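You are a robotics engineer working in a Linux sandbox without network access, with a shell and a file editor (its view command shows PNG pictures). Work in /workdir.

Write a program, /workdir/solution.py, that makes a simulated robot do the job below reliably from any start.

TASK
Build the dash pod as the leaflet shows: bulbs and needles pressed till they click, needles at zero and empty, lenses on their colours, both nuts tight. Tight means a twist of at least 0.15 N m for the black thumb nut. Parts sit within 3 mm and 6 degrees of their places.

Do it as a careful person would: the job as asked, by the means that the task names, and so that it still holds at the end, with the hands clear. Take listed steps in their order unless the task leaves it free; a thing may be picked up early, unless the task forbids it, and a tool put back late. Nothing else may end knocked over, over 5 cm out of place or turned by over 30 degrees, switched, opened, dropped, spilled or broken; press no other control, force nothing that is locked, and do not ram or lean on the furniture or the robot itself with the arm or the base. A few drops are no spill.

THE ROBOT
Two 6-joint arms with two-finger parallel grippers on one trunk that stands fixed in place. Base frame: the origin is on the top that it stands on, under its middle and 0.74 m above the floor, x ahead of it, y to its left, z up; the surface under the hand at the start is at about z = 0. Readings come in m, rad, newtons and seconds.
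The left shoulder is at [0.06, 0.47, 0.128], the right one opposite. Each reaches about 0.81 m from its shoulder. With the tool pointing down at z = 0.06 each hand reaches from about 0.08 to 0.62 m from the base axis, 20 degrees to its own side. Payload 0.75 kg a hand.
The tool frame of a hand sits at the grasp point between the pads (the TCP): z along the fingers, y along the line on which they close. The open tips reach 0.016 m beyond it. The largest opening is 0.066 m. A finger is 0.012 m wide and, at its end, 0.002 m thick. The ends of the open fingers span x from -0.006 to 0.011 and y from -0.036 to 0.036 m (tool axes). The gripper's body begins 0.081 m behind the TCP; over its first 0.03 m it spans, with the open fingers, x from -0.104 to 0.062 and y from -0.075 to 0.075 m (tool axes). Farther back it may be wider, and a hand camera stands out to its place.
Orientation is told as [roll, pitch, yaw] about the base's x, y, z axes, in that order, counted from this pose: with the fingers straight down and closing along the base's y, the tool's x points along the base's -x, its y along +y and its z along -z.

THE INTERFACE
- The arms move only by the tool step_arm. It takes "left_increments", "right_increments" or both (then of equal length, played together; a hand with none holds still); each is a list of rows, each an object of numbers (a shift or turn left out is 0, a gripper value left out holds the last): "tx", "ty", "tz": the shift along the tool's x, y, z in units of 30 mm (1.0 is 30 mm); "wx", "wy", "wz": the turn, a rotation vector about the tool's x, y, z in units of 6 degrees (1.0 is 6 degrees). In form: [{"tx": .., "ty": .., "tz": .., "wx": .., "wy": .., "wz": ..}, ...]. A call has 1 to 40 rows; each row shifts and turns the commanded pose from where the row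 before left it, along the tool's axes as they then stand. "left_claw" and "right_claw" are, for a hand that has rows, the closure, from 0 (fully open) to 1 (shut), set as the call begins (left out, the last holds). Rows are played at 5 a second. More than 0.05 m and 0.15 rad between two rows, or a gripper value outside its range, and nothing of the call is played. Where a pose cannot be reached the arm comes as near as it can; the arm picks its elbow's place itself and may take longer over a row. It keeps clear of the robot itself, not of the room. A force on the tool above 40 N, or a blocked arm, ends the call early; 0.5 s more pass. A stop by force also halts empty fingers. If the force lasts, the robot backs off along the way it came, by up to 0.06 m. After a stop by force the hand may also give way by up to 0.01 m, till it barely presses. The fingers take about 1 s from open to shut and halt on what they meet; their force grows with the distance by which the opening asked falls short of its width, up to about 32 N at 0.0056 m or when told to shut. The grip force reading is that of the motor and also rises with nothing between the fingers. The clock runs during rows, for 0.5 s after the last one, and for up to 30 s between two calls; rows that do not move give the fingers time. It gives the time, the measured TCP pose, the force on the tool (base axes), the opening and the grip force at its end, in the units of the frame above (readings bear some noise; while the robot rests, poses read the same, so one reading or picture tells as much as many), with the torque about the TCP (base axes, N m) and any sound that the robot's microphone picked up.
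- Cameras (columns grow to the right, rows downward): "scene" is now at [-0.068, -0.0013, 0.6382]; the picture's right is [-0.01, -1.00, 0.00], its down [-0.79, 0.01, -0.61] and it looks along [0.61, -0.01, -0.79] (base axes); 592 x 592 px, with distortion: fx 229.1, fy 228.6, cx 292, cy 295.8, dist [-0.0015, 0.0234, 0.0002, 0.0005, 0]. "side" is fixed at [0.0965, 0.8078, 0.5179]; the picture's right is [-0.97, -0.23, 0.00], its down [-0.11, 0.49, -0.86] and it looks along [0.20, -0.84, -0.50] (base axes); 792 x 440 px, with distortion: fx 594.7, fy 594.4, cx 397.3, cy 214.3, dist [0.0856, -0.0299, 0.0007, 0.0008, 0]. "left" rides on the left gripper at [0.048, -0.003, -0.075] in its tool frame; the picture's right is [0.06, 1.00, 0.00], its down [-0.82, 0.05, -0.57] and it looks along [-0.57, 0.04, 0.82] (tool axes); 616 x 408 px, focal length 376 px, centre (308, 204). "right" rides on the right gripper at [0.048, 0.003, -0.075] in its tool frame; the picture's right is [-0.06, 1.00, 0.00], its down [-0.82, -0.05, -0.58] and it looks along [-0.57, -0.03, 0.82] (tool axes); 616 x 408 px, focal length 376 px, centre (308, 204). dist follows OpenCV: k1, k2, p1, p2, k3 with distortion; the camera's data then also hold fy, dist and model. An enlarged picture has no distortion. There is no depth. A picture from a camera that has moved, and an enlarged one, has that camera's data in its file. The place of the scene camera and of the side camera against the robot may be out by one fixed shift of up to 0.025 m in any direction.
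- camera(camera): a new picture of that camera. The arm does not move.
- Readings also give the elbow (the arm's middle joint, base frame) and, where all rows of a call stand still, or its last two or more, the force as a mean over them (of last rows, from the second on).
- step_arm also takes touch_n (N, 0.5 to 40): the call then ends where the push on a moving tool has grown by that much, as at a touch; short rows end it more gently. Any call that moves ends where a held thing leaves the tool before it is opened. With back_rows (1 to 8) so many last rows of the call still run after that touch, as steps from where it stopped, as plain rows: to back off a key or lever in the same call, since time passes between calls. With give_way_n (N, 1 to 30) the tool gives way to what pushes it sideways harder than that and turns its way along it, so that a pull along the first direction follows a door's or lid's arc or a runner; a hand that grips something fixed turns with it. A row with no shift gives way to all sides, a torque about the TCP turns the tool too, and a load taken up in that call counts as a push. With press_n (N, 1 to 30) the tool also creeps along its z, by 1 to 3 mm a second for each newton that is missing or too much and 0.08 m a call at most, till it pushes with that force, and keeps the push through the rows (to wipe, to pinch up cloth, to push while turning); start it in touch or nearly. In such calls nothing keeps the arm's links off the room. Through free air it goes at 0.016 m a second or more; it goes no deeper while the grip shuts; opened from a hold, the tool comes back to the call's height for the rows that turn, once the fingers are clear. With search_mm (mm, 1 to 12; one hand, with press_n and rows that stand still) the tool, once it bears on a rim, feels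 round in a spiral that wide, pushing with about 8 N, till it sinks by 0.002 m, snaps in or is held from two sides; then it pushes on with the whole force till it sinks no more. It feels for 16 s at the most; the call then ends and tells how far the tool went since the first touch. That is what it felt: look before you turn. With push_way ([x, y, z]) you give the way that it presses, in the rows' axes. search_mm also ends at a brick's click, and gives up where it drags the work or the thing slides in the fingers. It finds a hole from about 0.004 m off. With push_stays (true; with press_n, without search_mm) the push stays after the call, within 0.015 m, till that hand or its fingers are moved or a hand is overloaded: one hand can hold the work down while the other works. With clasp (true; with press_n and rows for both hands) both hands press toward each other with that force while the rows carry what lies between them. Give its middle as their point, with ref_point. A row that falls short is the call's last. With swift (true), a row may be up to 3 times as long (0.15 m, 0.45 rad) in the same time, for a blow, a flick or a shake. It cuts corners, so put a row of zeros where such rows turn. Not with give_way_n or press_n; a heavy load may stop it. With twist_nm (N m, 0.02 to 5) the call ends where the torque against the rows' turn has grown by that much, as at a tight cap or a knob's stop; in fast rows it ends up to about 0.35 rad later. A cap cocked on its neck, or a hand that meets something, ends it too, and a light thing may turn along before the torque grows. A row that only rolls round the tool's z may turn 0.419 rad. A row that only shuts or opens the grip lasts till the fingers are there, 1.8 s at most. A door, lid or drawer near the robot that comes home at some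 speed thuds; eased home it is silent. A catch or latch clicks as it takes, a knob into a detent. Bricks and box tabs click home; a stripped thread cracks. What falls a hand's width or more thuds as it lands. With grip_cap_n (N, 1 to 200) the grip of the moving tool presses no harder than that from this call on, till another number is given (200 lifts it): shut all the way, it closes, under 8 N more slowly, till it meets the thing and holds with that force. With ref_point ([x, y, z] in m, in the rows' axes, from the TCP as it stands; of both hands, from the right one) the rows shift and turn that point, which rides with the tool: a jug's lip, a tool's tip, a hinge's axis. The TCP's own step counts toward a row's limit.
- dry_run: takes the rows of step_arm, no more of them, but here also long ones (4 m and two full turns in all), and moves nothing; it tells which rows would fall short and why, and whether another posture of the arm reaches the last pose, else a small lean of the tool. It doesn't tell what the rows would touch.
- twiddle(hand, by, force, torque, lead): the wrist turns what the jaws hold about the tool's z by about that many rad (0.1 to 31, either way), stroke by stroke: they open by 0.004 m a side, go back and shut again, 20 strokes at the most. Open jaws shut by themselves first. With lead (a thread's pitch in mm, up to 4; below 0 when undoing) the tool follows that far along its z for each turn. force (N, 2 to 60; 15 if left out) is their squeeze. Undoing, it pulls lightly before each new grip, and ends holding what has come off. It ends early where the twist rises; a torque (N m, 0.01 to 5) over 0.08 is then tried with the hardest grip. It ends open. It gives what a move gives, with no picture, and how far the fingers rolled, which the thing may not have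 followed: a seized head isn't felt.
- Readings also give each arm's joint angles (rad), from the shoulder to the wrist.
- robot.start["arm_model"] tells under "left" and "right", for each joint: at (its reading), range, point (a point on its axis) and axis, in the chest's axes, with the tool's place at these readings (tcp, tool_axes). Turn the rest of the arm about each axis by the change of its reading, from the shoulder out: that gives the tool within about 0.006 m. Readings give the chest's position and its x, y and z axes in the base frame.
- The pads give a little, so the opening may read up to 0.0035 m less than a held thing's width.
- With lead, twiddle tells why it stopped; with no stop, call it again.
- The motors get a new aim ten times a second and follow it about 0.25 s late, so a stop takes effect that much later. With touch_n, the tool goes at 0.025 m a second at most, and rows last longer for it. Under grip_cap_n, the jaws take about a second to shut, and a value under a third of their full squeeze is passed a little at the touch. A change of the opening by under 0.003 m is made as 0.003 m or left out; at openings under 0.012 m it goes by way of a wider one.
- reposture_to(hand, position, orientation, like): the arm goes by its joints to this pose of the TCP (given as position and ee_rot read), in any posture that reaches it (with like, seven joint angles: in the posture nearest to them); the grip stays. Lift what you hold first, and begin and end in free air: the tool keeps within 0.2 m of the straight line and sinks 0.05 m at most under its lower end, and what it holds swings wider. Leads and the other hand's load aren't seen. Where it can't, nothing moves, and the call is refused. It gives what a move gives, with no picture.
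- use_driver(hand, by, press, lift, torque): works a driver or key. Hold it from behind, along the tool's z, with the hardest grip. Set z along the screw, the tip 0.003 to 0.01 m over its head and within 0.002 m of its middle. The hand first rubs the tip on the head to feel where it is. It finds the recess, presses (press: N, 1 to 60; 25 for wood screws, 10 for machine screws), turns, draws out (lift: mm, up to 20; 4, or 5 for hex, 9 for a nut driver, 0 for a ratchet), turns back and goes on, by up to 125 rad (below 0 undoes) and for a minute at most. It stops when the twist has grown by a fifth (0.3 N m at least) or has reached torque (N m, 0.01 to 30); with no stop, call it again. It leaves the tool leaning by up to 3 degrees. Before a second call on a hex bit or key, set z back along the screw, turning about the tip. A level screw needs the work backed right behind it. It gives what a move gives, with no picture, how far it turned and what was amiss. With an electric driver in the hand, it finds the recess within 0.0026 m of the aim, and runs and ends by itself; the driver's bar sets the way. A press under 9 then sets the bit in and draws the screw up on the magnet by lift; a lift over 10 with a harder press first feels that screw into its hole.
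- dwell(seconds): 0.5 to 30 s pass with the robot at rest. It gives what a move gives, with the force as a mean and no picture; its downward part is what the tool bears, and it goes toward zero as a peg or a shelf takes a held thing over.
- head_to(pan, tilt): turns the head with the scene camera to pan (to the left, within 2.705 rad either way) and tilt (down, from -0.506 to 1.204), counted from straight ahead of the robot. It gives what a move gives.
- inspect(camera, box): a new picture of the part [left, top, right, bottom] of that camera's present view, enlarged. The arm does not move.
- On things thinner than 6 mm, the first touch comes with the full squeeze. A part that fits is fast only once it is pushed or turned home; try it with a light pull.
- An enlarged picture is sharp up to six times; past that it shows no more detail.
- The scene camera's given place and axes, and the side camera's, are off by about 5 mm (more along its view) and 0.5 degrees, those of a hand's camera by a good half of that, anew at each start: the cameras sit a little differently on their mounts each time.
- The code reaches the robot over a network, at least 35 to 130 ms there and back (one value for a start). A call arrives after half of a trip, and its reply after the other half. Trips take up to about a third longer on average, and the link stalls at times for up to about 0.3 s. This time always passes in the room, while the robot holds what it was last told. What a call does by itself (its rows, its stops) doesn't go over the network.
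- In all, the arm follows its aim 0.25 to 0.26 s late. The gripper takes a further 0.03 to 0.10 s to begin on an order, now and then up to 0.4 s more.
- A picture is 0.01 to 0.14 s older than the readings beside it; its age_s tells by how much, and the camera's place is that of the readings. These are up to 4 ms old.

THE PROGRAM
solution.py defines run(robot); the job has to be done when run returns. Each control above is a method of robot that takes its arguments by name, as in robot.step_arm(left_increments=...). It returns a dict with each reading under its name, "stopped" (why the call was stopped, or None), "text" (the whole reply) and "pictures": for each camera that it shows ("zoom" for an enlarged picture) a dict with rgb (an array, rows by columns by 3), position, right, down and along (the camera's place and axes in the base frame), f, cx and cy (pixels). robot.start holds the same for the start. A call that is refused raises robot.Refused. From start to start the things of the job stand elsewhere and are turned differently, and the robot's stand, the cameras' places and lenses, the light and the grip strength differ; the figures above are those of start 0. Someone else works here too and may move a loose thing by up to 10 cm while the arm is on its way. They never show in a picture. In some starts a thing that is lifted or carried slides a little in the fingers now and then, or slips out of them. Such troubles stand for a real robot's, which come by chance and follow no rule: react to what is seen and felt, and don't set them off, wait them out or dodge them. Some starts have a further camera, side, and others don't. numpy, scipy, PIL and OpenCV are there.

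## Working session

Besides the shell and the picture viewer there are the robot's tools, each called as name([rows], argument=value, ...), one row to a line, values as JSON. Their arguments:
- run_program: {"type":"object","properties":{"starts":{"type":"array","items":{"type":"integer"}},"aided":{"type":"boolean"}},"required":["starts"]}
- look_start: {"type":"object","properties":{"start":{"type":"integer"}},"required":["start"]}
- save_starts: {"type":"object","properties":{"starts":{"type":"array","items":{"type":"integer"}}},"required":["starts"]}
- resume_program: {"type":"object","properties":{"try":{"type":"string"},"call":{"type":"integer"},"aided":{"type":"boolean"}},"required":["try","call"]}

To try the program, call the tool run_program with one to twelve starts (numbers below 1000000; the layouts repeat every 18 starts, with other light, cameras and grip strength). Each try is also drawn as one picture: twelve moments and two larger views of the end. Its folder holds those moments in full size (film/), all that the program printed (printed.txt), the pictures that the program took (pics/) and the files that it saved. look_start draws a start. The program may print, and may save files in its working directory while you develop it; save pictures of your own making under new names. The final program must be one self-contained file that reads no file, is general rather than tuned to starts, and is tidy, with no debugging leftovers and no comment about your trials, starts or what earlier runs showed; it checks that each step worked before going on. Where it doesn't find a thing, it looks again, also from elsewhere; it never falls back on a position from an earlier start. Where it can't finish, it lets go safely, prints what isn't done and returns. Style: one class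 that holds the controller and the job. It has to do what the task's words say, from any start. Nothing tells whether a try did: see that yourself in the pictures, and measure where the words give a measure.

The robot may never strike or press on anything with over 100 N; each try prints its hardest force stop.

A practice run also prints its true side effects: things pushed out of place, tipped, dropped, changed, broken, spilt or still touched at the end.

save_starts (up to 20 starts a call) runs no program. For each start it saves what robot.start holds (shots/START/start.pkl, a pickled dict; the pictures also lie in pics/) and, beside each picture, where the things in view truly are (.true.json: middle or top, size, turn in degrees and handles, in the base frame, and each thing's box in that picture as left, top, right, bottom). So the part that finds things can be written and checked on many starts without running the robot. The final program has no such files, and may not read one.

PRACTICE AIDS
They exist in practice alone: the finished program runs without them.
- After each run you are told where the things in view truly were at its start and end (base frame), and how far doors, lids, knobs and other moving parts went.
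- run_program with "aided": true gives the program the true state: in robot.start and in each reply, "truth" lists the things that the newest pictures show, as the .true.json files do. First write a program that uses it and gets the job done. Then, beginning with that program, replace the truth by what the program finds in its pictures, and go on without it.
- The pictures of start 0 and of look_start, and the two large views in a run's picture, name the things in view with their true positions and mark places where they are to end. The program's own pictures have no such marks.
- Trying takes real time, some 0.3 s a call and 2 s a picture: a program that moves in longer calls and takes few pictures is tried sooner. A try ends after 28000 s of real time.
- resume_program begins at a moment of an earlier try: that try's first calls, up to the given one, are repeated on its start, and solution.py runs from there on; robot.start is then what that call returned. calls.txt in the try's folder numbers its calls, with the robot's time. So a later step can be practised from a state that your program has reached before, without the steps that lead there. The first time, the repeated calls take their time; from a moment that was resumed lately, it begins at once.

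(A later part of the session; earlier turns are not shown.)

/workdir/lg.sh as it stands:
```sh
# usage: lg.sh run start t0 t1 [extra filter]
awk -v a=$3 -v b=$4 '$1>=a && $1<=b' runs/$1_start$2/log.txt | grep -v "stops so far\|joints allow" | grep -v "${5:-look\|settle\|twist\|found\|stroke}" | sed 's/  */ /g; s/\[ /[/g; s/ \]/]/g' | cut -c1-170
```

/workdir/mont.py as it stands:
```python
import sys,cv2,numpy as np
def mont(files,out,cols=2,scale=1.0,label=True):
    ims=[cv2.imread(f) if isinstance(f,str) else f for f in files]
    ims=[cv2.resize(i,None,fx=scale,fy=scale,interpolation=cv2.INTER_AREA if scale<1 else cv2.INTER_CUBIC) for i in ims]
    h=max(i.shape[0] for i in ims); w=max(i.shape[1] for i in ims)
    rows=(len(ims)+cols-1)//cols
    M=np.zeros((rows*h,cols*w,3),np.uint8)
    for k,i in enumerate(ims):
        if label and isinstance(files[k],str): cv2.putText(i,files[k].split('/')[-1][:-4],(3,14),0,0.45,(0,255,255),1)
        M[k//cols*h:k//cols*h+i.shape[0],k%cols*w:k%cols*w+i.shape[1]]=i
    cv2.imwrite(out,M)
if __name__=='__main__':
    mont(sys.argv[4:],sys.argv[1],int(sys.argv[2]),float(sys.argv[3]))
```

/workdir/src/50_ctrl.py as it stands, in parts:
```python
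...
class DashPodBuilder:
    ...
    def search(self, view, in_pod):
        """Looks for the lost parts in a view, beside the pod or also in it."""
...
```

```bash
cd /workdir && sh lg.sh 045 117 346 545 "xxx" | grep -v "found.*\(lens\|nut\|needle\|gauge\|cover\|speedo\)"
```

```text
346 seat #36 bulb s0.78 l0.79 c0.79 [104, 94] moved [-0.1 -0. 0.1 0.2 -2.3 0.3] at [6.3 -17. 27.1] err [-0.1 -0. 0.3] tilt 2/0 yaw 0/163.0
346 DONE bulb [-0.13 -0.04 0.13 0.15 -2.26 0.28] real 358 cpu 40
346 ===== bulb
346 grasp bulb left lean 52 cost 10.3 
358 look left share 0.89 [0.02 -0.01 -0.35 0.38 1.15 0.88]
358 refit #37 bulb s0.77 l0.77 c0.80 [213, 108] moved [0.2 0.2 -0.2 0.2 0.3 -0.] at [-84.4 202.4 17.7] err [0.5 0.3 -0.2] tilt 89/90 yaw 144/55.0
362 look left share 0.76 [-0.15 0.09 -0.49 0.47 1.41 0.73]
362 refit #38 bulb s0.71 l0.73 c0.59 [155, 120] moved [-0.2 0.1 -0.1 0.9 0.7 0.6] at [-84.7 202.4 17.8] err [0.3 0.4 -0.3] tilt 90/90 yaw -71/55.0
365 settle [0.25 -0.36 -0.22] [0. 0. 0.] [1.3 -1.5 3.9]
367 closed [-0.31 0.29 0.02 0.19 0.08 -0.02] w 10.3 F [-0.27 0.06 3.42]
369 look left share 0.82 [0.09 0. -0.02 0.29 1.2 -0.05]
369 grip #39 bulb s0.61 l0.75 c0.67 [128, 54] moved [-0. -0. -0.2 -0.3 -0.4 -0.] at [-84.6 201.7 48.5] err [0.4 -0.3 -0.5] tilt 90/90 yaw 68/55.0
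375 look left share 0.83 [0.02 0.45 0. 0.74 1. 0.38]
375 grip #40 bulb s0.48 l0.48 c0.49 [4, 54] moved [0.1 0. 0.1 -0. 0.2 -0.] at [-27.3 -18.3 56.1] err [-0.3 -0.2 0.3] tilt 0/0 yaw -165/180.0
378 look left share 0.82 [-0.14 -0.08 -0.08 0.02 -0.13 -0.1]
378 grip #41 bulb s0.49 l0.49 c0.49 [5, 55] moved [0. -0. 0. -0.1 0.5 -0.] at [-27.2 -16.6 40.2] err [-0.1 0.4 0.4] tilt 0/0 yaw -165/180.0
380 settle [-0.96 -0.71 0.05] [0. 0. 0.] [-0.4 -2.9 2.1]
383 settle [-0.21 0.47 -0.91] [-0.38 -0.28 0.] [-0.6 -0.7 3.4]
385 peck [-0.75 0.83 -6.16 -0.02 0.11 0.23] [-0.38 -0.28 0.] [0. 0. 0.] [-1.1 1.5 5.7]
387 look left share 0.81 [-0.02 0.07 0.12 0.22 -0.88 0.12]
387 grip #42 bulb s0.74 l0.71 c0.80 [16, 44] moved [1.7 0.5 2.5 6.5 -24.5 0.1] at [-19.7 -16. 45.8] err [1.2 0.7 2.9] tilt 25/1 yaw -165/180.0 BAD
391 peck [-2.54 -0.43 -7.56 -0.08 1.06 -0.06] [-0.69 0.05 0.] [0. 0. 0.] [-0.7 -0.3 10.5]
394 look left share 0.76 [-0.35 0.29 -0.01 -0.81 -2.23 0.26]
394 grip #43 bulb s0.63 l0.63 c0.94 [0, 43] moved [0.1 0. 0. 0.1 -0.3 0.] at [-27. -17.6 41.1] err [2.9 1.4 1.2] tilt 1/29 yaw -165/177.0 BAD
397 peck [0.29 0.76 -7.97 0.02 0.58 0.21] [-1.69 -0.12 0.] [0. 0. 0.] [-2. -4.1 11.2]
399 look left share 0.77 [-0.35 0.16 -0. -0.19 -2.76 -0.17]
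399 grip #44 bulb s0.55 l0.55 c0.95 [0, 43] moved [0. 0. 0. 0. -0.2 0.] at [-27.9 -17.9 41.6] err [3.1 1.2 1.8] tilt 0/29 yaw -165/177.0 BAD
402 peck [0.82 -0.06 -7.81 0.09 0.31 0.36] [-1.57 0.18 0.] [0. 0. 0.] [-1.6 -3.1 10.5]
405 look left share 0.74 [-0.4 0.14 0.18 -0.62 -2.38 -0.23]
405 grip #45 bulb s0.63 l0.63 c0.94 [0, 43] moved [0. 0. 0. -0. 0. -0.] at [-28.8 -17.2 40.4] err [3.2 0.8 1.6] tilt 0/30 yaw -165/177.0 BAD
408 peck [-1. 0.54 -8.22 0.27 0.62 0.38] [-1.24 0.16 0.] [1.37 0.26 0.] [-0.8 0.5 8.8]
410 look left share 0.76 [-0.29 0.11 0.04 -0.61 -2.02 -0.42]
410 grip #46 bulb s0.62 l0.62 c0.94 [0, 42] moved [0. 0. 0. 0. -0.2 0.] at [-26.8 -17.4 40.7] err [3.1 1.6 0.9] tilt 0/30 yaw -165/177.0 BAD
413 peck [1.26 0.62 -6.77 0.01 0.62 0.18] [-1.09 0.48 0.] [-1.37 -0.26 0.] [-0.9 -0.3 7.3]
416 look left share 0.76 [-0.4 0.28 -0.02 -0.15 -1.32 -0.11]
416 grip #47 bulb s0.58 l0.58 c0.94 [0, 43] moved [0.1 0. 0. 0. -0.1 0.] at [-27.1 -16.2 40.3] err [3.8 0.7 1.5] tilt 1/33 yaw -165/177.0 BAD
419 peck [0.38 -2.09 -7.68 -0.08 0.76 0.42] [-1.14 0.62 0.] [-0.23 1.18 0.] [-1.7 -2.6 11.9]
420 look left share 0.75 [0.07 0.27 -0.2 -0.47 -1.04 0.21]
420 grip #48 bulb s0.67 l0.67 c0.96 [0, 42] moved [0. 0. 0. 0. -0.1 0.] at [-28.9 -17.3 39.7] err [3. 1.7 0.9] tilt 0/33 yaw -165/177.0 BAD
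423 peck [0.86 1.72 -5.45 0.43 0.13 0.3] [-1.08 0.26 0.] [0.23 -1.18 0.] [-0.8 -1.8 5.8]
425 look left share 0.76 [-0.36 0.11 -0.03 -0.63 -1.34 -0.11]
425 grip #49 bulb s0.70 l0.70 c0.94 [0, 34] moved [0. -0. 0. 0. -0.2 0.] at [-27.8 -17.4 43.7] err [3.2 1.7 0.9] tilt 0/34 yaw -165/177.0 BAD
429 peck [-4.67 -1.03 -6.89 0.07 0.52 0.16] [-0.64 0.47 0.] [2.75 0.53 0.] [-1. -2.3 9.6]
431 look left share 0.75 [-0.26 0.04 -0.03 -0.3 -1.8 -0.88]
431 grip #50 bulb s0.67 l0.67 c0.92 [0, 32] moved [0. -0. 0. 0. -0. -0.] at [-26.6 -16.4 40.9] err [3.4 1.5 1.1] tilt 0/34 yaw -165/177.0 BAD
434 peck [0.58 0.05 -6.59 -0.01 0.66 0.17] [-1.41 0.27 0.] [-2.75 -0.53 0.] [-0.1 -2.5 8.4]
436 look left share 0.75 [-0.15 0.28 0.06 -0.14 -1.52 -1.01]
436 grip #51 bulb s0.59 l0.59 c0.97 [0, 32] moved [0. -0. 0. 0. -0. -0.] at [-28.8 -17.5 40.9] err [3.2 1.5 1.1] tilt 0/34 yaw -165/177.0 BAD
440 peck [0.51 -0.17 -6.47 0.18 0.41 0.09] [-2.27 0.08 0.] [0. 0. 0.] [0.4 -2.8 9.8]
442 look left share 0.76 [-0.14 0.04 -0.03 -0.47 -1.71 -0.4]
442 grip #52 bulb s0.55 l0.55 c0.90 [0, 32] moved [0. 0. 0. 0. -0. 0.] at [-28.6 -16.7 40.2] err [3.4 1.3 1.4] tilt 0/35 yaw -165/177.0 BAD
445 peck [-2.51 -0.24 -7.47 0.08 0.48 0.2] [-2.07 0.01 0.] [4.12 0.79 0.] [-1.5 -0.9 9.5]
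447 look left share 0.75 [-0.21 0.22 0.12 0.43 -1.36 -0.54]
447 grip #53 bulb s0.47 l0.47 c0.94 [0, 42] moved [0.1 0. 0. -0. 0.1 -0.] at [-27.5 -17.7 40.8] err [3.5 1.4 1.] tilt 0/36 yaw -165/177.0 BAD
451 peck [3.52 1.04 -10.58 0.04 0.93 0.45] [-1.43 0.23 0.] [-4.12 -0.79 0.] [-1.2 -0.5 12.8]
453 look left share 0.74 [-0.36 0.15 0.12 -0.99 -1.65 -0.67]
453 grip #54 bulb s0.84 l0.84 c0.89 [0, 38] moved [1. 0.2 0.6 1.1 -3.8 0.1] at [-25.8 -16.8 41.4] err [4.4 2. 1.6] tilt 4/43 yaw -165/175.0 BAD
453 TROUBLE the bulb does not go into its seat
458 ===== bulb
467 look left share 0.87 [-0.85 0.37 0.02 1.28 -1.94 -1.35]
467 grip #55 bulb s0.46 l0.60 c0.77 [61, 38] moved [-0. 0. -0. -0. 0. -0.] at [-28.5 -16. 55.9] err [-2.6 -3.9 1.1] tilt 0/47 yaw 60/38.0 BAD
469 look left share 0.83 [0.14 -0.15 0.12 0.62 -1.26 1.04]
469 grip #56 bulb s0.44 l0.63 c0.56 [56, 38] moved [-0. 0. -0. -0.1 0. 0.] at [-27.9 -17. 40.5] err [-2.9 -4. 0.7] tilt 0/47 yaw 60/38.0 BAD
471 settle [-0.03 0.05 0.83] [0. 0. 0.] [0.4 -1.6 3.1]
474 peck [-0.86 0.77 -3.25 0.06 -0. -0.2] [0. 0. 0.] [0. 0. 0.] [1. -0.9 7.4]
477 pushed 3 [0.75 -1.1 3.24 -0.45 -0.06 -0.06] w 10.3 F [0.5 -1.4 9.8]
478 pushed 7 [0.75 -1.09 3.28 -0.55 0.04 0.07] w 10.3 F [0.1 0.6 14.9]
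480 pushed 11 [0.67 -1.07 3.32 -0.56 0.15 0.03] w 10.3 F [1.2 -2.6 17.4]
481 look left share 0.83 [-0.1 -0.05 0.02 0.04 -1.86 0.08]
481 grip #57 bulb s0.55 l0.58 c0.59 [57, 38] moved [-0. 0. -0.1 0. -0. 0.] at [-26.3 -18.2 30.1] err [-3.2 -4.1 0.3] tilt 0/47 yaw 60/38.0 BAD
485 look left share 0.87 [-0.29 0.04 0.04 0.82 -0.53 0.56]
491 seat #58 bulb s0.28 l0.31 c-0.58 [104, 69] moved [-0.3 -0.2 -1.2 0.3 -0.7 0.] at [-27.2 -17.1 25.8] err [-0.3 0.8 -1.] tilt 1/84 yaw -0/102.0
491 TROUBLE the bulb is not in its seat
493 slide [-0.1 0.46 0. 0. 0. -1.22]
493 seat #59 bulb s0.27 l0.27 c-0.51 [104] moved [-0.9 0.1 -2.2 0.3 -0.6 -0.1] at [-27.8 -16.8 24.8] err [-0.9 1.1 -2.] tilt 1/84 yaw -0/102.0
493 found #68 bulb [-146.77 346.11 6.1] lean 90 share 0.85 col 0.87
493 found #69 bulb [-150.86 183.02 6.09] lean 89 share 0.77 col 0.90
493 found #73 bulb [-23.56 -17.25 32.] lean 88 share 0.82 col 0.95
493 ===== bulb
493 grasp bulb left lean 0 cost -15.7 ENDS
510 look left share 0.79 [-0.3 0.33 0.04 1.22 -0.05 0.54]
510 refit #74 bulb s0.46 l0.14 c0.73 [147, 164] moved [0. -0. 0. -0. 0. -0.6] at [-16.1 -7.5 31.6] err [3.5 0.7 -7.] tilt 88/84 yaw 53/102.0 BAD
510 TROUBLE the bulb is not where it was
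524 slide [0.01 0. 0. 0. 0. 0.17]
524 seat #75 bulb s0.24 l0.24 c-0.50 [104] moved [-0.9 0.1 -2.2 0.2 -0.5 0.1] at [-27.8 -16.9 24.8] err [-0.9 1.1 -2.] tilt 1/84 yaw 0/102.0
524 found #84 bulb [-146.79 346.1 6.1] lean 90 share 0.85 col 0.87
524 found #85 bulb [-150.87 182.98 6.1] lean 89 share 0.75 col 0.89
524 found #89 bulb [-23.63 -17.37 31.99] lean 87 share 0.84 col 0.93
524 ===== bulb
524 grasp bulb right lean 0 cost -14.2 ENDS
543 look right share 0.69 [-0.51 0.37 -0.22 0.57 -0.53 -1.06]
543 refit #90 bulb s0.43 l0.07 c0.36 [146, 162] moved [-0. 0. 0. -0.1 0.1 0.2] at [-16.2 -7.6 31.3] err [3.4 0.7 -7.] tilt 87/84 yaw 52/102.0 BAD
543 TROUBLE the bulb is not where it was
```

```bash
cd /workdir && d=runs/045_start117/ov; python mont.py tmp/m.png 3 1 $d/039.jpg $d/041.jpg $d/042.jpg $d/043.jpg $d/055.jpg $d/058.jpg $d/073.jpg $d/074.jpg $d/090.jpg; cat fn.py fn4.py t2.py
```

```text
import sys,pickle,zlib,time
exec(open('/workdir/solution.py').read())
KINDS={p.kind.name:p.kind for p in parts_list()}
def entries(run,st):
    for e in pickle.load(open('/workdir/runs/%s_start%d/log.pkl'%(run,st),'rb')):
        if e['kind']=='fit':
            yield Record(**dict(e,st=st,kind=KINDS[e['name']],views=[unpack(v) for v in e['views']],H=np.frombuffer(zlib.decompress(e['H']),np.float16).reshape(MAP_SHAPE).astype(np.float32)))
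OFF={'short needle':160,'long needle':225,'fuel gauge':0,'speedometer':180,'cover':90}
def errs(kind,pose,t):
    if not t: return np.full(5,np.nan)
    e=carry(pose,kind.middle[None])[0]-t['c']; tilt=np.degrees(np.arccos(np.clip(pose[2,2],-1,1)))
    off=OFF.get(kind.name); dy=0 if off is None or t['tilt']>20 else (np.degrees(np.arctan2(pose[1,0],pose[0,0]))-t['yaw']-off+180)%360-180
    return np.r_[e,tilt-t['tilt'],dy]
from fn import *
st=int(sys.argv[2]); ns=list(map(int,sys.argv[3:])); rows=[]
for e in entries(sys.argv[1],st):
    if e.n in ns:
        ims=[]
        for v in e.views:
            c=project(v,carry(e.new,e.kind.middle[None]))[0]; s=90*v.f/np.linalg.norm(v.pose[:3,3]-e.new[:3,3])*(2 if v is e.views[0] else .7); sc=300/s; M=np.array([[sc,0,150-c[0]*sc],[0,sc,150-c[1]*sc]])
            im=cv2.warpAffine((255*(v.image[:,:,::-1]/255)**.8).astype(np.uint8),M,(300,300),flags=cv2.INTER_CUBIC); cv=cv2.warpAffine(v.covered,M,(300,300),flags=cv2.INTER_NEAREST)
            cv2.drawContours(im,cv2.findContours(cv,cv2.RETR_LIST,cv2.CHAIN_APPROX_NONE)[0],-1,(255,0,255),1)
            for a in project(v,shown_edges(v,e.kind,e.new,e.H)[:,:3])@M[:,:2].T+M[:,2]: cv2.circle(im,tuple((a*16).astype(int).tolist()),8,(0,255,0),-1,cv2.LINE_AA,4)
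            cv2.putText(im,'%d %s'%(e.n,e.tag),(3,14),0,.5,(0,0,255),1); ims.append(im)
        rows.append(np.vstack((ims+[ims[0]*0])[:2]))
cv2.imwrite('tmp/a.png',np.hstack(rows))
from fn import *
OFFS={'long needle':(1.3,.1,.2),'short needle':(.7,-1.55,.1)}
def er(e,pose):
    x=errs(e.kind,pose,e.truth); x[:3]-=pose[:3,:3]@np.array(OFFS.get(e.name,(0,0,0))); return x
def bad(e): return np.linalg.norm(e[:2])>1.8 or abs(e[2])>2.2 or abs(e[3])>6 or abs(e[4])>3
R=lambda e:' '.join('%.0f'%x for x in e)
n=0
for st in map(int,sys.argv[2:]):
    for e in entries(sys.argv[1],st):
        if not e.truth: continue
        f=fit_near(e.views,e.kind,e.old,e.H,e.spread,(.65 if e.kind.turns else .58) if e.tag=="grip" else .97); n+=1
        a,g=er(e,f.pose),er(e,e.old)
        if bad(a) and (not bad(g) or 'needle' in e.name) or (f.last<.36 and not bad(a)): print(st,e.n,e.tag,e.name[:6],e.truth['tilt'],'| guess',R(g),'| near',R(a),'%.2f %.2f %.2f'%(f.share,f.last,f.colour),flush=True)
print(n)
```

View /workdir/tmp/m.png

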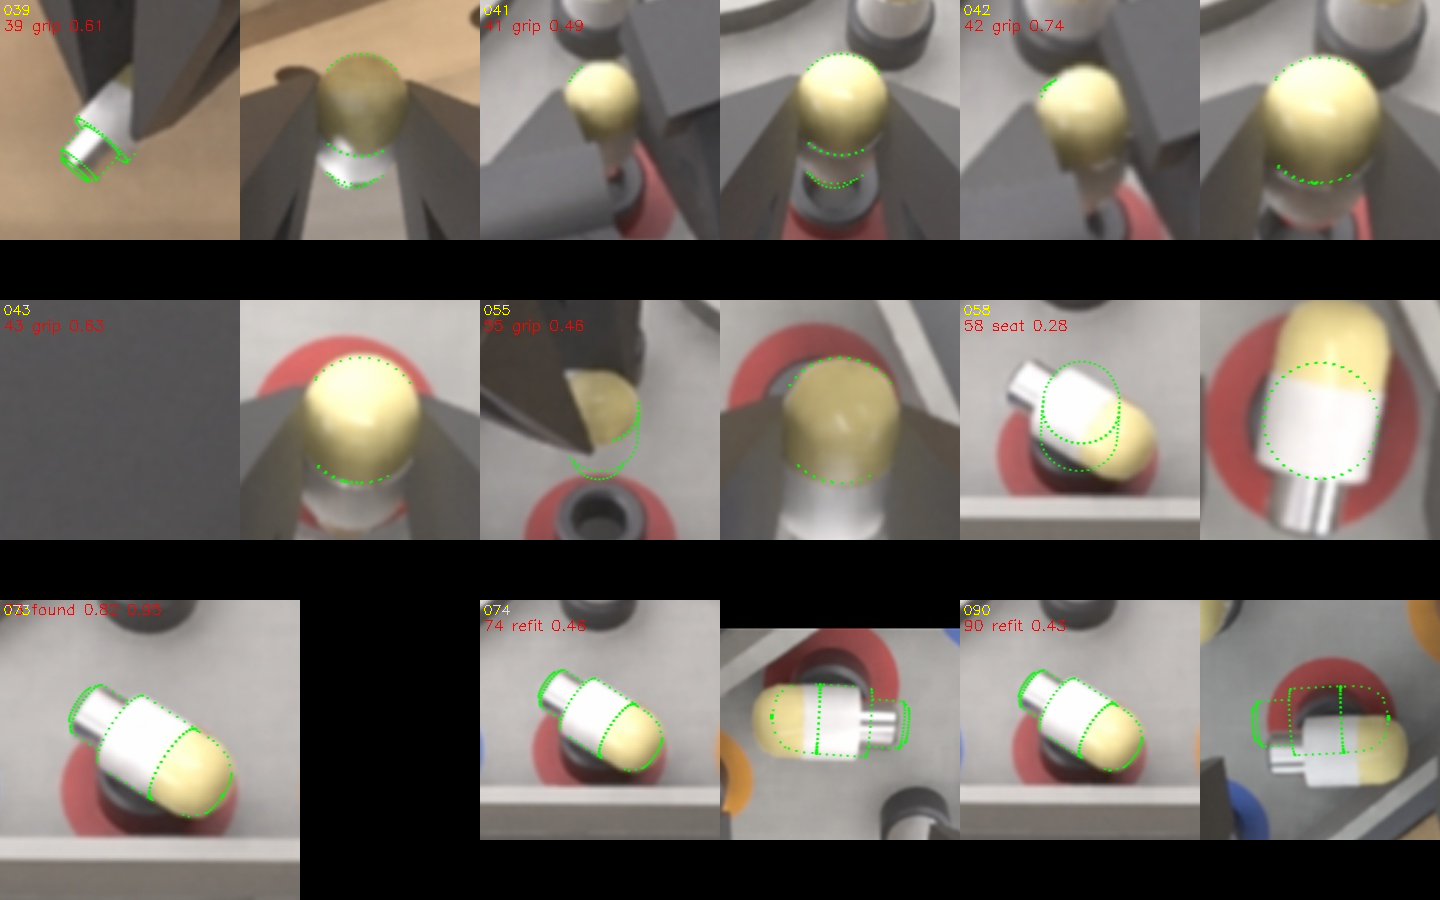

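```bash
cd /workdir && sh lg.sh 045 110 1255 1310 "look\|settle"; echo ...; sh lg.sh 045 110 1590 1720 "look\|settle\|twist\|stroke"; echo; sh lg.sh 045 110 280 380
```

```text
1266 closed [0.55 -0.26 0.38 -0.02 -0.14 0.12] w 22.9 F [0.6 -1.08 5.02]
1269 grip #140 nut s0.50 l0.50 c0.84 [4, 88] moved [0. -0. -0. 0. 0. -0.] at [-100.3 59.2 42.6] err [-0.3 0.3 0.6] tilt 0/0 yaw -46/106.0
1276 grip #141 nut s0.55 l0.55 c0.90 [0, 88] moved [0. -0. -0.1 0.1 0. 0.] at [27.5 96.5 98.7] err [-0.5 -0.5 0.7] tilt 0/1 yaw 105/-102.0
1278 grip #142 nut s0.58 l0.58 c0.92 [0, 88] moved [0. -0. -0. 0.1 0. 0.] at [26.4 97. 80.1] err [-0.6 -0. 0.1] tilt 0/1 yaw 105/-102.0
1288 pushed 3 [0.84 -0.29 1.05 -0.28 -0.11 0.11] w 21.8 F [0. 0.9 7.6]
1296 REPLY {'stopped': 'stopped in row 4 (left hand): the held thing left the tool; the commanded pose is now the measured one', 'stopped in row 4 (left hand)': 'the held
1297 TROUBLE the left arm was stopped: stopped in row 4 (left hand): the held thing left the tool; the commanded pose is now the measured one
...
1611 seat #154 nut s0.31 l0.35 c0.42 [142, 133] moved [-1.6 1.1 -0.3 -0.2 -0.1 0.] at [24.4 97.1 65.] err [0.4 -0.9 0.] tilt 0/0 yaw 0/83.0
1611 DONE nut [-1.64 1.11 -0.26 -0.18 -0.14 0.] real 1763 cpu 153
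1611 ===== nut
1688 TROUBLE the nut is nowhere to be seen
1702 slide [1.34 -1.38 0. 0. 0. -3.26]
1702 ===== nut

291 seat #31 bulb s0.76 l0.72 c0.83 [107, 103] moved [0.1 -0.1 0. -0. 0. 0.] at [6.1 -17.1 27.] err [0.1 -0.1 0.2] tilt 0/0 yaw 0/160.0
291 DONE bulb [0.07 -0.05 0.02 -0.02 0.02 0.] real 313 cpu 38
291 ===== bulb
291 grasp bulb right lean -52 cost 6.1 
301 refit #32 bulb s0.86 l0.85 c0.91 [152, 157] moved [-0. 0. 0. -0. -0. -0.3] at [-103.1 98. 18.] err [-0.2 0.1 0.] tilt 90/90 yaw -28/123.0
305 refit #33 bulb s0.86 l0.86 c0.88 [0, 156] moved [0.1 0.1 0. -0. -0.1 -0.] at [-103.1 98.1 18.] err [-0.2 0.2 0.] tilt 90/90 yaw 14/123.0
311 closed [0.36 0.57 -0.12 0.36 -0.34 0.15] w 10.1 F [0.33 2.74 3.92]
314 grip #34 bulb s0.73 l0.73 c0.88 [0, 100] moved [-0.1 0. -0. -0. -0.1 0.] at [-102.5 99.7 49.] err [0.4 -0.2 0.] tilt 90/90 yaw 157/65.0
321 grip #35 bulb s0.54 l0.54 c-0.33 [0, 100] moved [-0.1 -0. 0.1 -0. 0. 0.] at [-27.5 -16.2 55.] err [-0.5 -0.2 0.2] tilt 0/0 yaw -180/-177.0
324 grip #36 bulb s0.40 l0.40 c-0.37 [0, 100] moved [-0.1 -0. -0.1 -0. 0.5 0.] at [-27.1 -15.6 40.4] err [-0.1 0.3 0.6] tilt 0/0 yaw -179/-177.0
333 peck [0.5 0.56 -1.4 0.01 0.08 -0.47] [0. -0.46 0.] [0. 0. 0.] [0.2 0.2 4.1]
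334 pushed 3 [-0.38 -0.11 1.22 -0.08 -0.21 0.27] w 10.1 F [-4.3 -9.9 8.7]
336 pushed 7 [-0.02 0.1 1.23 -0.3 -0.21 0.51] w 10.1 F [-3.6 -2.1 17.9]
337 pushed 11 [-0.09 0.19 0.29 -0.02 -0.12 0.41] w 10.3 F [-3.8 -3. 22.6]
338 grip #37 bulb s0.53 l0.53 c-0.48 [0, 67] moved [1.2 -0. -0.4 0. 19.3 -0.1] at [-30. -16.7 27.8] err [1. 0.3 -0.7] tilt 19/0 yaw -180/-176.0
338 TROUBLE the bulb has not gone into its seat
344 ===== bulb
344 station [-32.53 -152.6 17.85] [-0.8 0.59 0.] True
358 tumble lean -45 cost 6.5
362 refit #38 bulb s0.51 l0.51 c0.63 [0, 154] moved [-1.8 2.6 0.4 0.5 0.7 1.2] at [-33.4 -149.1 18.4] err [-0.4 -0.1 0.5] tilt 89/90 yaw -31/55.0
368 closed [-0.35 0.17 -0.2 -0.13 -0.08 0.27] w 10.1 F [-1.06 -3.45 3.43]
370 grip #39 bulb s0.73 l0.73 c0.84 [0, 99] moved [0. -0. 0. -0. -0. 0.] at [-33.6 -149.7 47.7] err [-0.6 0.3 0.9] tilt 90/90 yaw -2/56.0
376 grip #40 bulb s0.47 l0.58 c-0.27 [44, 99] moved [0. 0.1 0. -0.3 -0.1 -0.] at [-26.6 -15. 57.4] err [0.4 -1. 0.6] tilt 0/1 yaw -75/-61.0
379 grip #41 bulb s0.41 l0.60 c-0.23 [48, 99] moved [0. -0. -0. -0.5 -0.1 0.] at [-26.2 -17.9 41.9] err [-0.3 -0.7 0.1] tilt 1/1 yaw -75/-60.0
```

```bash
cd /workdir && cat > t3.py <<'E'
import glob,re,collections,sys
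import numpy as np
n=0
for f in sorted(sum([glob.glob('runs/%s_*/log.txt'%r) for r in sys.argv[1:]],[])):
    prev=None
    for l in open(f):
        if ' grip #' in l and 'err' in l:
            n+=1
            mv=np.array(re.search(r'moved \[(.*?)\]',l).group(1).split(),float); e=np.array(re.search(r'err \[(.*?)\]',l).group(1).split(),float)
            t=re.search(r'tilt (\d+)/(\d+)',l); dt=abs(int(t.group(1))-int(t.group(2)))
            big=np.linalg.norm(mv[:3])>2 or np.linalg.norm(mv[3:])>7; bad=dt>7 or np.linalg.norm(e)>2.8
            if big or (bad and not prev): print(f[5:17],re.sub(' +',' ',l.split(' at ')[0]),'| err',e,t.group(0),'BAD'*int(bad))
            prev=bad
print(n)
E
python t3.py 040 041 042 044 045 | cut -c1-190
```

```text
042_start100 1173 grip #137 long needle s0.29 l0.29 c0.75 [0, 72] moved [-0.8 -1.2 -0.5 5.8 -4.5 1.6] | err [-4.3  2.5  1.2] tilt 102/87 BAD
042_start102 2708 grip #323 speedometer s0.80 l0.77 c0.72 [110, 304] moved [-0.1 0.5 0.7 6.9 1.9 0.3] | err [-0.6  0.7  0.3] tilt 6/6 
042_start88/ 326 grip #40 bulb s0.53 l0.68 c0.69 [36, 24] moved [ 0.5 0.2 1.1 2.6 -8.8 -0.1] | err [1.1 0.3 1.3] tilt 9/0 BAD
042_start88/ 603 grip #70 orange lens s0.68 l0.68 c0.51 [0, 67] moved [ 0.8 -0.6 2.3 -1.5 -2.9 0.3] | err [0.5 0.1 1.6] tilt 3/1 
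042_start90/ 792 grip #73 red lens s0.95 l0.95 c0.96 [8, 59] moved [ 0.1 -0.2 -2.8 0.3 0.2 0.4] | err [-0.4  0.8 -0.5] tilt 0/0 
042_start91/ 1501 grip #171 long needle s0.68 l0.68 c0.90 [8, 90] moved [ 0.1 -0.1 0. 0. -0.2 -0.1] | err [ 2.9  1.  -1.4] tilt 1/0 BAD
042_start91/ 1527 grip #175 long needle s0.55 l0.71 c0.70 [71, 90] moved [0. 0. 0. 0.1 0. 0.1] | err [-1.6  2.5 -0.9] tilt 0/1 BAD
044_start102 548 grip #55 bulb s0.96 l0.96 c0.92 [0, 26] moved [ 1.1 -0. -0.2 -0. -7.7 0.1] | err [0.9 0.5 0.1] tilt 8/0 BAD
044_start102 1066 grip #113 long needle s0.68 l0.68 c0.81 [0, 113] moved [-1.9 0.5 -0.6 -0.2 0.5 -9.1] | err [-1.2 -1.1  0.1] tilt 0/0 
044_start201 1190 grip #189 fuel gauge s0.61 l0.64 c0.19 [45, 68] moved [-0. 0.1 0.3 1. 0.3 -0. ] | err [ 5.3 -0.7  0.5] tilt 89/90 BAD
044_start201 1220 grip #190 fuel gauge s0.46 l0.46 c0.31 [0, 240] moved [ 0.5 -0.3 -1.4 -3.9 -10.3 -2.2] | err [-2.8 -6.1  1.1] tilt 90/90 BAD
044_start201 1310 grip #195 fuel gauge s0.40 l0.58 c-0.30 [94, 269] moved [-4.6 2.8 -0.3 0.2 -3.9 -0.5] | err [ 2.5 -0.1  1.3] tilt 100/90 BAD
044_start201 1323 grip #196 fuel gauge s0.54 l0.53 c0.83 [103, 279] moved [ 1. 0.3 -0.1 0.5 -0.3 19.6] | err [-0.5 -0.8  2.7] tilt 1/11 BAD
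044_start202 516 grip #58 bulb s0.63 l0.63 c-0.52 [0, 83] moved [ 0.8 -0.1 -0.4 0.1 13.8 0.2] | err [0.7 0.5 0.1] tilt 13/0 BAD
044_start206 1186 grip #185 fuel gauge s0.38 l0.33 c0.77 [78, 270] moved [ 6.3 -1.6 1. -34.9 -141.6 1.7] | err [7.2 3.9 0.8] tilt 89/90 BAD
044_start91/ 1216 grip #128 long needle s0.70 l0.70 c0.84 [10, 91] moved [ 0.1 0. -0.1 0. -0.4 0.3] | err [ 2.8  0.2 -1.1] tilt 1/0 BAD
044_start91/ 1645 grip #152 nut s0.58 l0.56 c0.86 [61, 88] moved [-0.6 -0.2 -3.1 0.8 -1.5 -0.3] | err [0.1 0.1 0.3] tilt 2/2 
045_start108 342 grip #38 bulb s0.74 l0.74 c0.78 [0, 37] moved [ 1.4 -0. 0.8 -0.1 -15.1 -0.4] | err [ 1.3 -0.5  1.4] tilt 15/1 BAD
045_start108 451 grip #49 bulb s0.38 l0.38 c-0.45 [0, 64] moved [ 0. -0. 0. -0. 0.4 0. ] | err [-2.6 -0.6  1.3] tilt 0/2 BAD
045_start110 338 grip #37 bulb s0.53 l0.53 c-0.48 [0, 67] moved [ 1.2 -0. -0.4 0. 19.3 -0.1] | err [ 1.   0.3 -0.7] tilt 19/0 BAD
045_start111 407 grip #44 bulb s0.65 l0.65 c-0.48 [0, 89] moved [-0.2 -0. -0.6 0. 14.4 -0.1] | err [-0.8 -0.3  0.2] tilt 14/0 BAD
045_start115 1052 grip #109 speedometer s0.65 l0.84 c0.77 [191, 297] moved [-0.2 -0.3 -2.5 -0. 0.3 -2.9] | err [-0.1  0.4  0.3] tilt 1/1 
045_start115 1584 grip #149 nut s0.47 l0.56 c0.72 [42, 88] moved [-0. 0.1 0. 0. 0. -0. ] | err [-0.7 -0.6  0.7] tilt 11/0 BAD
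045_start117 387 grip #42 bulb s0.74 l0.71 c0.80 [16, 44] moved [ 1.7 0.5 2.5 6.5 -24.5 0.1] | err [1.2 0.7 2.9] tilt 25/1 BAD
1925
```

```bash
cd /workdir && sh lg.sh 045 110 1276 1400 "look\|twist\|stroke"; echo ...; sh lg.sh 045 110 1700 1830 "look\|settle\|twist\|stroke"; ls runs/045_start110/ov | tail -25 | tr '\n' ' '; awk '$2>1284 && $2<1312' runs/045_start110/calls.txt | tr '\n' ';'; grep "left the tool" runs/045_start110/log.txt | head -1
```

```text
1276 grip #141 nut s0.55 l0.55 c0.90 [0, 88] moved [0. -0. -0.1 0.1 0. 0.] at [27.5 96.5 98.7] err [-0.5 -0.5 0.7] tilt 0/1 yaw 105/-102.0
1278 grip #142 nut s0.58 l0.58 c0.92 [0, 88] moved [0. -0. -0. 0.1 0. 0.] at [26.4 97. 80.1] err [-0.6 -0. 0.1] tilt 0/1 yaw 105/-102.0
1281 settle [-0.67 0.64 0.03] [0. 0. 0.] [3.7 -6. 9.2]
1284 settle [0.6 -0.35 -1.72] [-0.27 0.25 0.] [-0.8 0.4 3.4]
1286 settle [-0.7 0. -1.47] [-0.03 0.11 -0.69] [1.2 -3.6 9.8]
1288 pushed 3 [0.84 -0.29 1.05 -0.28 -0.11 0.11] w 21.8 F [0. 0.9 7.6]
1296 REPLY {'stopped': 'stopped in row 4 (left hand): the held thing left the tool; the commanded pose is now the measured one', 'stopped in row 4 (left hand)': 'the held
1297 TROUBLE the left arm was stopped: stopped in row 4 (left hand): the held thing left the tool; the commanded pose is now the measured one
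1312 slide [-0.16 -0.12 0. 0. 0. 0.21]
1312 seat #143 nut s0.17 l0.17 c-0.45 [143] moved [0.2 -0.3 0.3 0. -0. -0.] at [26.2 95.7 65.6] err [-15.8 38.7 0.6] tilt 0/180 yaw -0/27.0 BAD
1312 found #144 nut [-122.07 -261.32 18.72] lean 0 share 0.69 col 0.83
1312 ===== nut
1312 grasp nut right lean 0 cost 21.4 
1322 refit #145 nut s0.63 l0.49 c0.82 [136, 133] moved [0.4 0.3 0.6 -0.4 -0.2 -0.] at [-121.6 -261.1 12.4] err [0.3 -0. 0.4] tilt 1/0 yaw -19/35.0
1328 refit #146 nut s0.58 l0.52 c0.93 [107, 133] moved [-0.2 -0. 0. 0. -0. 0.] at [-121.8 -261.1 12.4] err [0.2 -0. 0.4] tilt 1/0 yaw -19/35.0
1332 settle [0.61 -0.69 -1.16] [0. 0. 0.] [0.7 0.7 4.]
1335 settle [-0.85 0.96 0.24] [0.25 -0.27 -0.46] [1.4 -0.5 3.]
1337 closed [0.67 -1.08 -0.77 -0.13 0.13 -0.36] w 22.7 F [-0.07 -0.69 3.19]
1339 grip #147 nut s0.44 l0.54 c0.85 [50, 88] moved [-0.1 0. -0.2 0. 0.1 -0.] at [-122.7 -262. 41.2] err [-0.8 0.1 0.2] tilt 1/0 yaw -18/35.0
1339 station [-98.5 68.52 12.] [-0. -0. 1.] False
1357 grasp nut left lean 0 cost -97.2 
1374 refit #148 nut s0.56 l0.56 c0.69 [0, 133] moved [0.1 0.5 0. -0. 0. -0.] at [-98.2 68.8 12.2] err [-0.2 -0.2 0.2] tilt 0/0 yaw -6/159.0
1379 refit #149 nut s0.56 l0.56 c0.84 [0, 133] moved [-0. 0.1 0. 0. 0. -0.] at [-98.2 68.9 12.2] err [-0.2 -0.1 0.2] tilt 0/0 yaw -6/159.0
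1383 settle [0.77 -0.46 0.46] [0. 0. 0.] [-0.2 0.3 2.2]
1385 closed [-0.97 0.85 -1.62 0.16 0.14 -0.31] w 22.2 F [-1.82 4.06 1.77]
1388 grip #150 nut s0.61 l0.61 c0.88 [0, 86] moved [0. -0. -0. -0. 0. 0.] at [-98.2 69.5 42.3] err [-0.2 0.5 0.3] tilt 0/0 yaw -7/158.0
1400 grip #151 nut s0.57 l0.57 c0.90 [0, 86] moved [-0. -0. -0. 0. 0. 0.] at [26.1 95.7 99.1] err [0.1 -0.3 0.1] tilt 0/0 yaw -72/93.0
...
1702 slide [1.34 -1.38 0. 0. 0. -3.26]
1702 ===== nut
1781 found #155 nut [-269.7 -314.92 24.3] lean 92 share 0.46 col 0.99
1781 grasp nut left lean 0 cost inf 
1781 TROUBLE no finger can get at the nut
1794 slide [0.03 -0.01 0. 0. 0. -0.1]
1794 ===== nut
153.jpg 154.jpg 155.jpg 156.jpg 157.jpg 158.jpg 159.jpg 160.jpg 161.jpg 162.jpg 163.jpg 164.jpg pano_0011.jpg pano_1312.jpg pano_1701.jpg pano_1794.jpg pano_1884.jpg pano_1973.jpg pano_2062.jpg pano_2152.jpg pano_2242.jpg pano_2332.jpg pano_2420.jpg pano_2511.jpg pano_2603.jpg 730 1284.1 s step_arm;731 1286.2 s step_arm;732 1287.6 s step_arm;733 1294.0 s step_arm;734 1295.8 s step_arm;735 1296.6 s reposture_to;736 1298.2 s step_arm;737 1300.9 s step_arm;738 1301.7 s reposture_to;739 1302.5 s reposture_to;740 1311.2 s step_arm;1296    REPLY {'stopped': 'stopped in row 4 (left hand): the held thing left the tool; the commanded pose is now the measured one', 'stopped in row 4 (left hand)': 'the held thing left the tool; the commanded pose is now the measured one'}
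```

```bash
cd /workdir && d=runs/045_start110/ov; python - <<'E'
import cv2
im=cv2.imread('/workdir/runs/045_start110/ov/pano_1312.jpg'); print(im.shape)
h,w=im.shape[:2]; c=im[int(h*.1):int(h*.5),int(w*.35):int(w*.62)]; cv2.imwrite('/workdir/tmp/c.png',cv2.resize(c,None,fx=2,fy=2,interpolation=cv2.INTER_CUBIC))
E
python mont.py tmp/m.png 2 1 tmp/c.png $d/142.jpg $d/154.jpg $d/155.jpg; grep -h "sunk\|left the tool" runs/04[245]*/log.txt | grep -v REPLY | sed 's/  */ /g' | awk '{ if ($2=="sunk") printf "%.1f/%s ", $3, $NF; else printf "\nLEFT %s\n", $1 }'
```

```text
(613, 1606, 3)
1.4/] 1.3/-10.9] 
LEFT 990
1.5/] 1.1/-6.3] 1.2/] 1.3/-15.6] 0.9/-5.6] 1.0/-13.5] 1.0/-7.3] 1.3/-8.7] 0.9/-7.7] 1.0/-9.1] 
LEFT 936
-22.0/-1.4] -18.2/] 0.7/] 
LEFT 1932
-16.0/-2.6] -14.9/-4.4] -15.7/] -16.6/-4.7] -15.3/-1.7] -15.7/-5.2] -17.2/-4.3] -14.2/-4.5] -16.0/-3.7] -17.2/-1.9] -17.4/] -17.7/-4.6] -15.7/] -17.5/-2.7] -17.9/-3.6] -14.7/-4.8] -14.2/] -14.3/-3.5] -15.3/-3.2] -14.9/-3.4] -15.8/-2.2] -15.1/-5.1] -14.8/-3.3] -14.5/-5.5] 1.0/-8.4] 1.5/-11.7] 1.4/] 0.8/-14.4] 0.8/] 0.9/-14.4] 0.6/-18.8] 1.3/-15.6] 1.2/-10.2] 1.0/-7.6] 1.0/-16.1] 1.2/] 
LEFT 1297
-2.5/-17.5] 0.9/-17.9] 1.1/-8.2] 1.3/-5.5] 0.7/-4.6] 1.3/-6.7] 
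LEFT 817
1.0/-6.6] 0.7/-8.3] 1.0/-13.1] 0.9/-15.2] 1.1/-9.8] 1.0/-12.7] 2.1/-14.8] 1.3/-7.7] 
```

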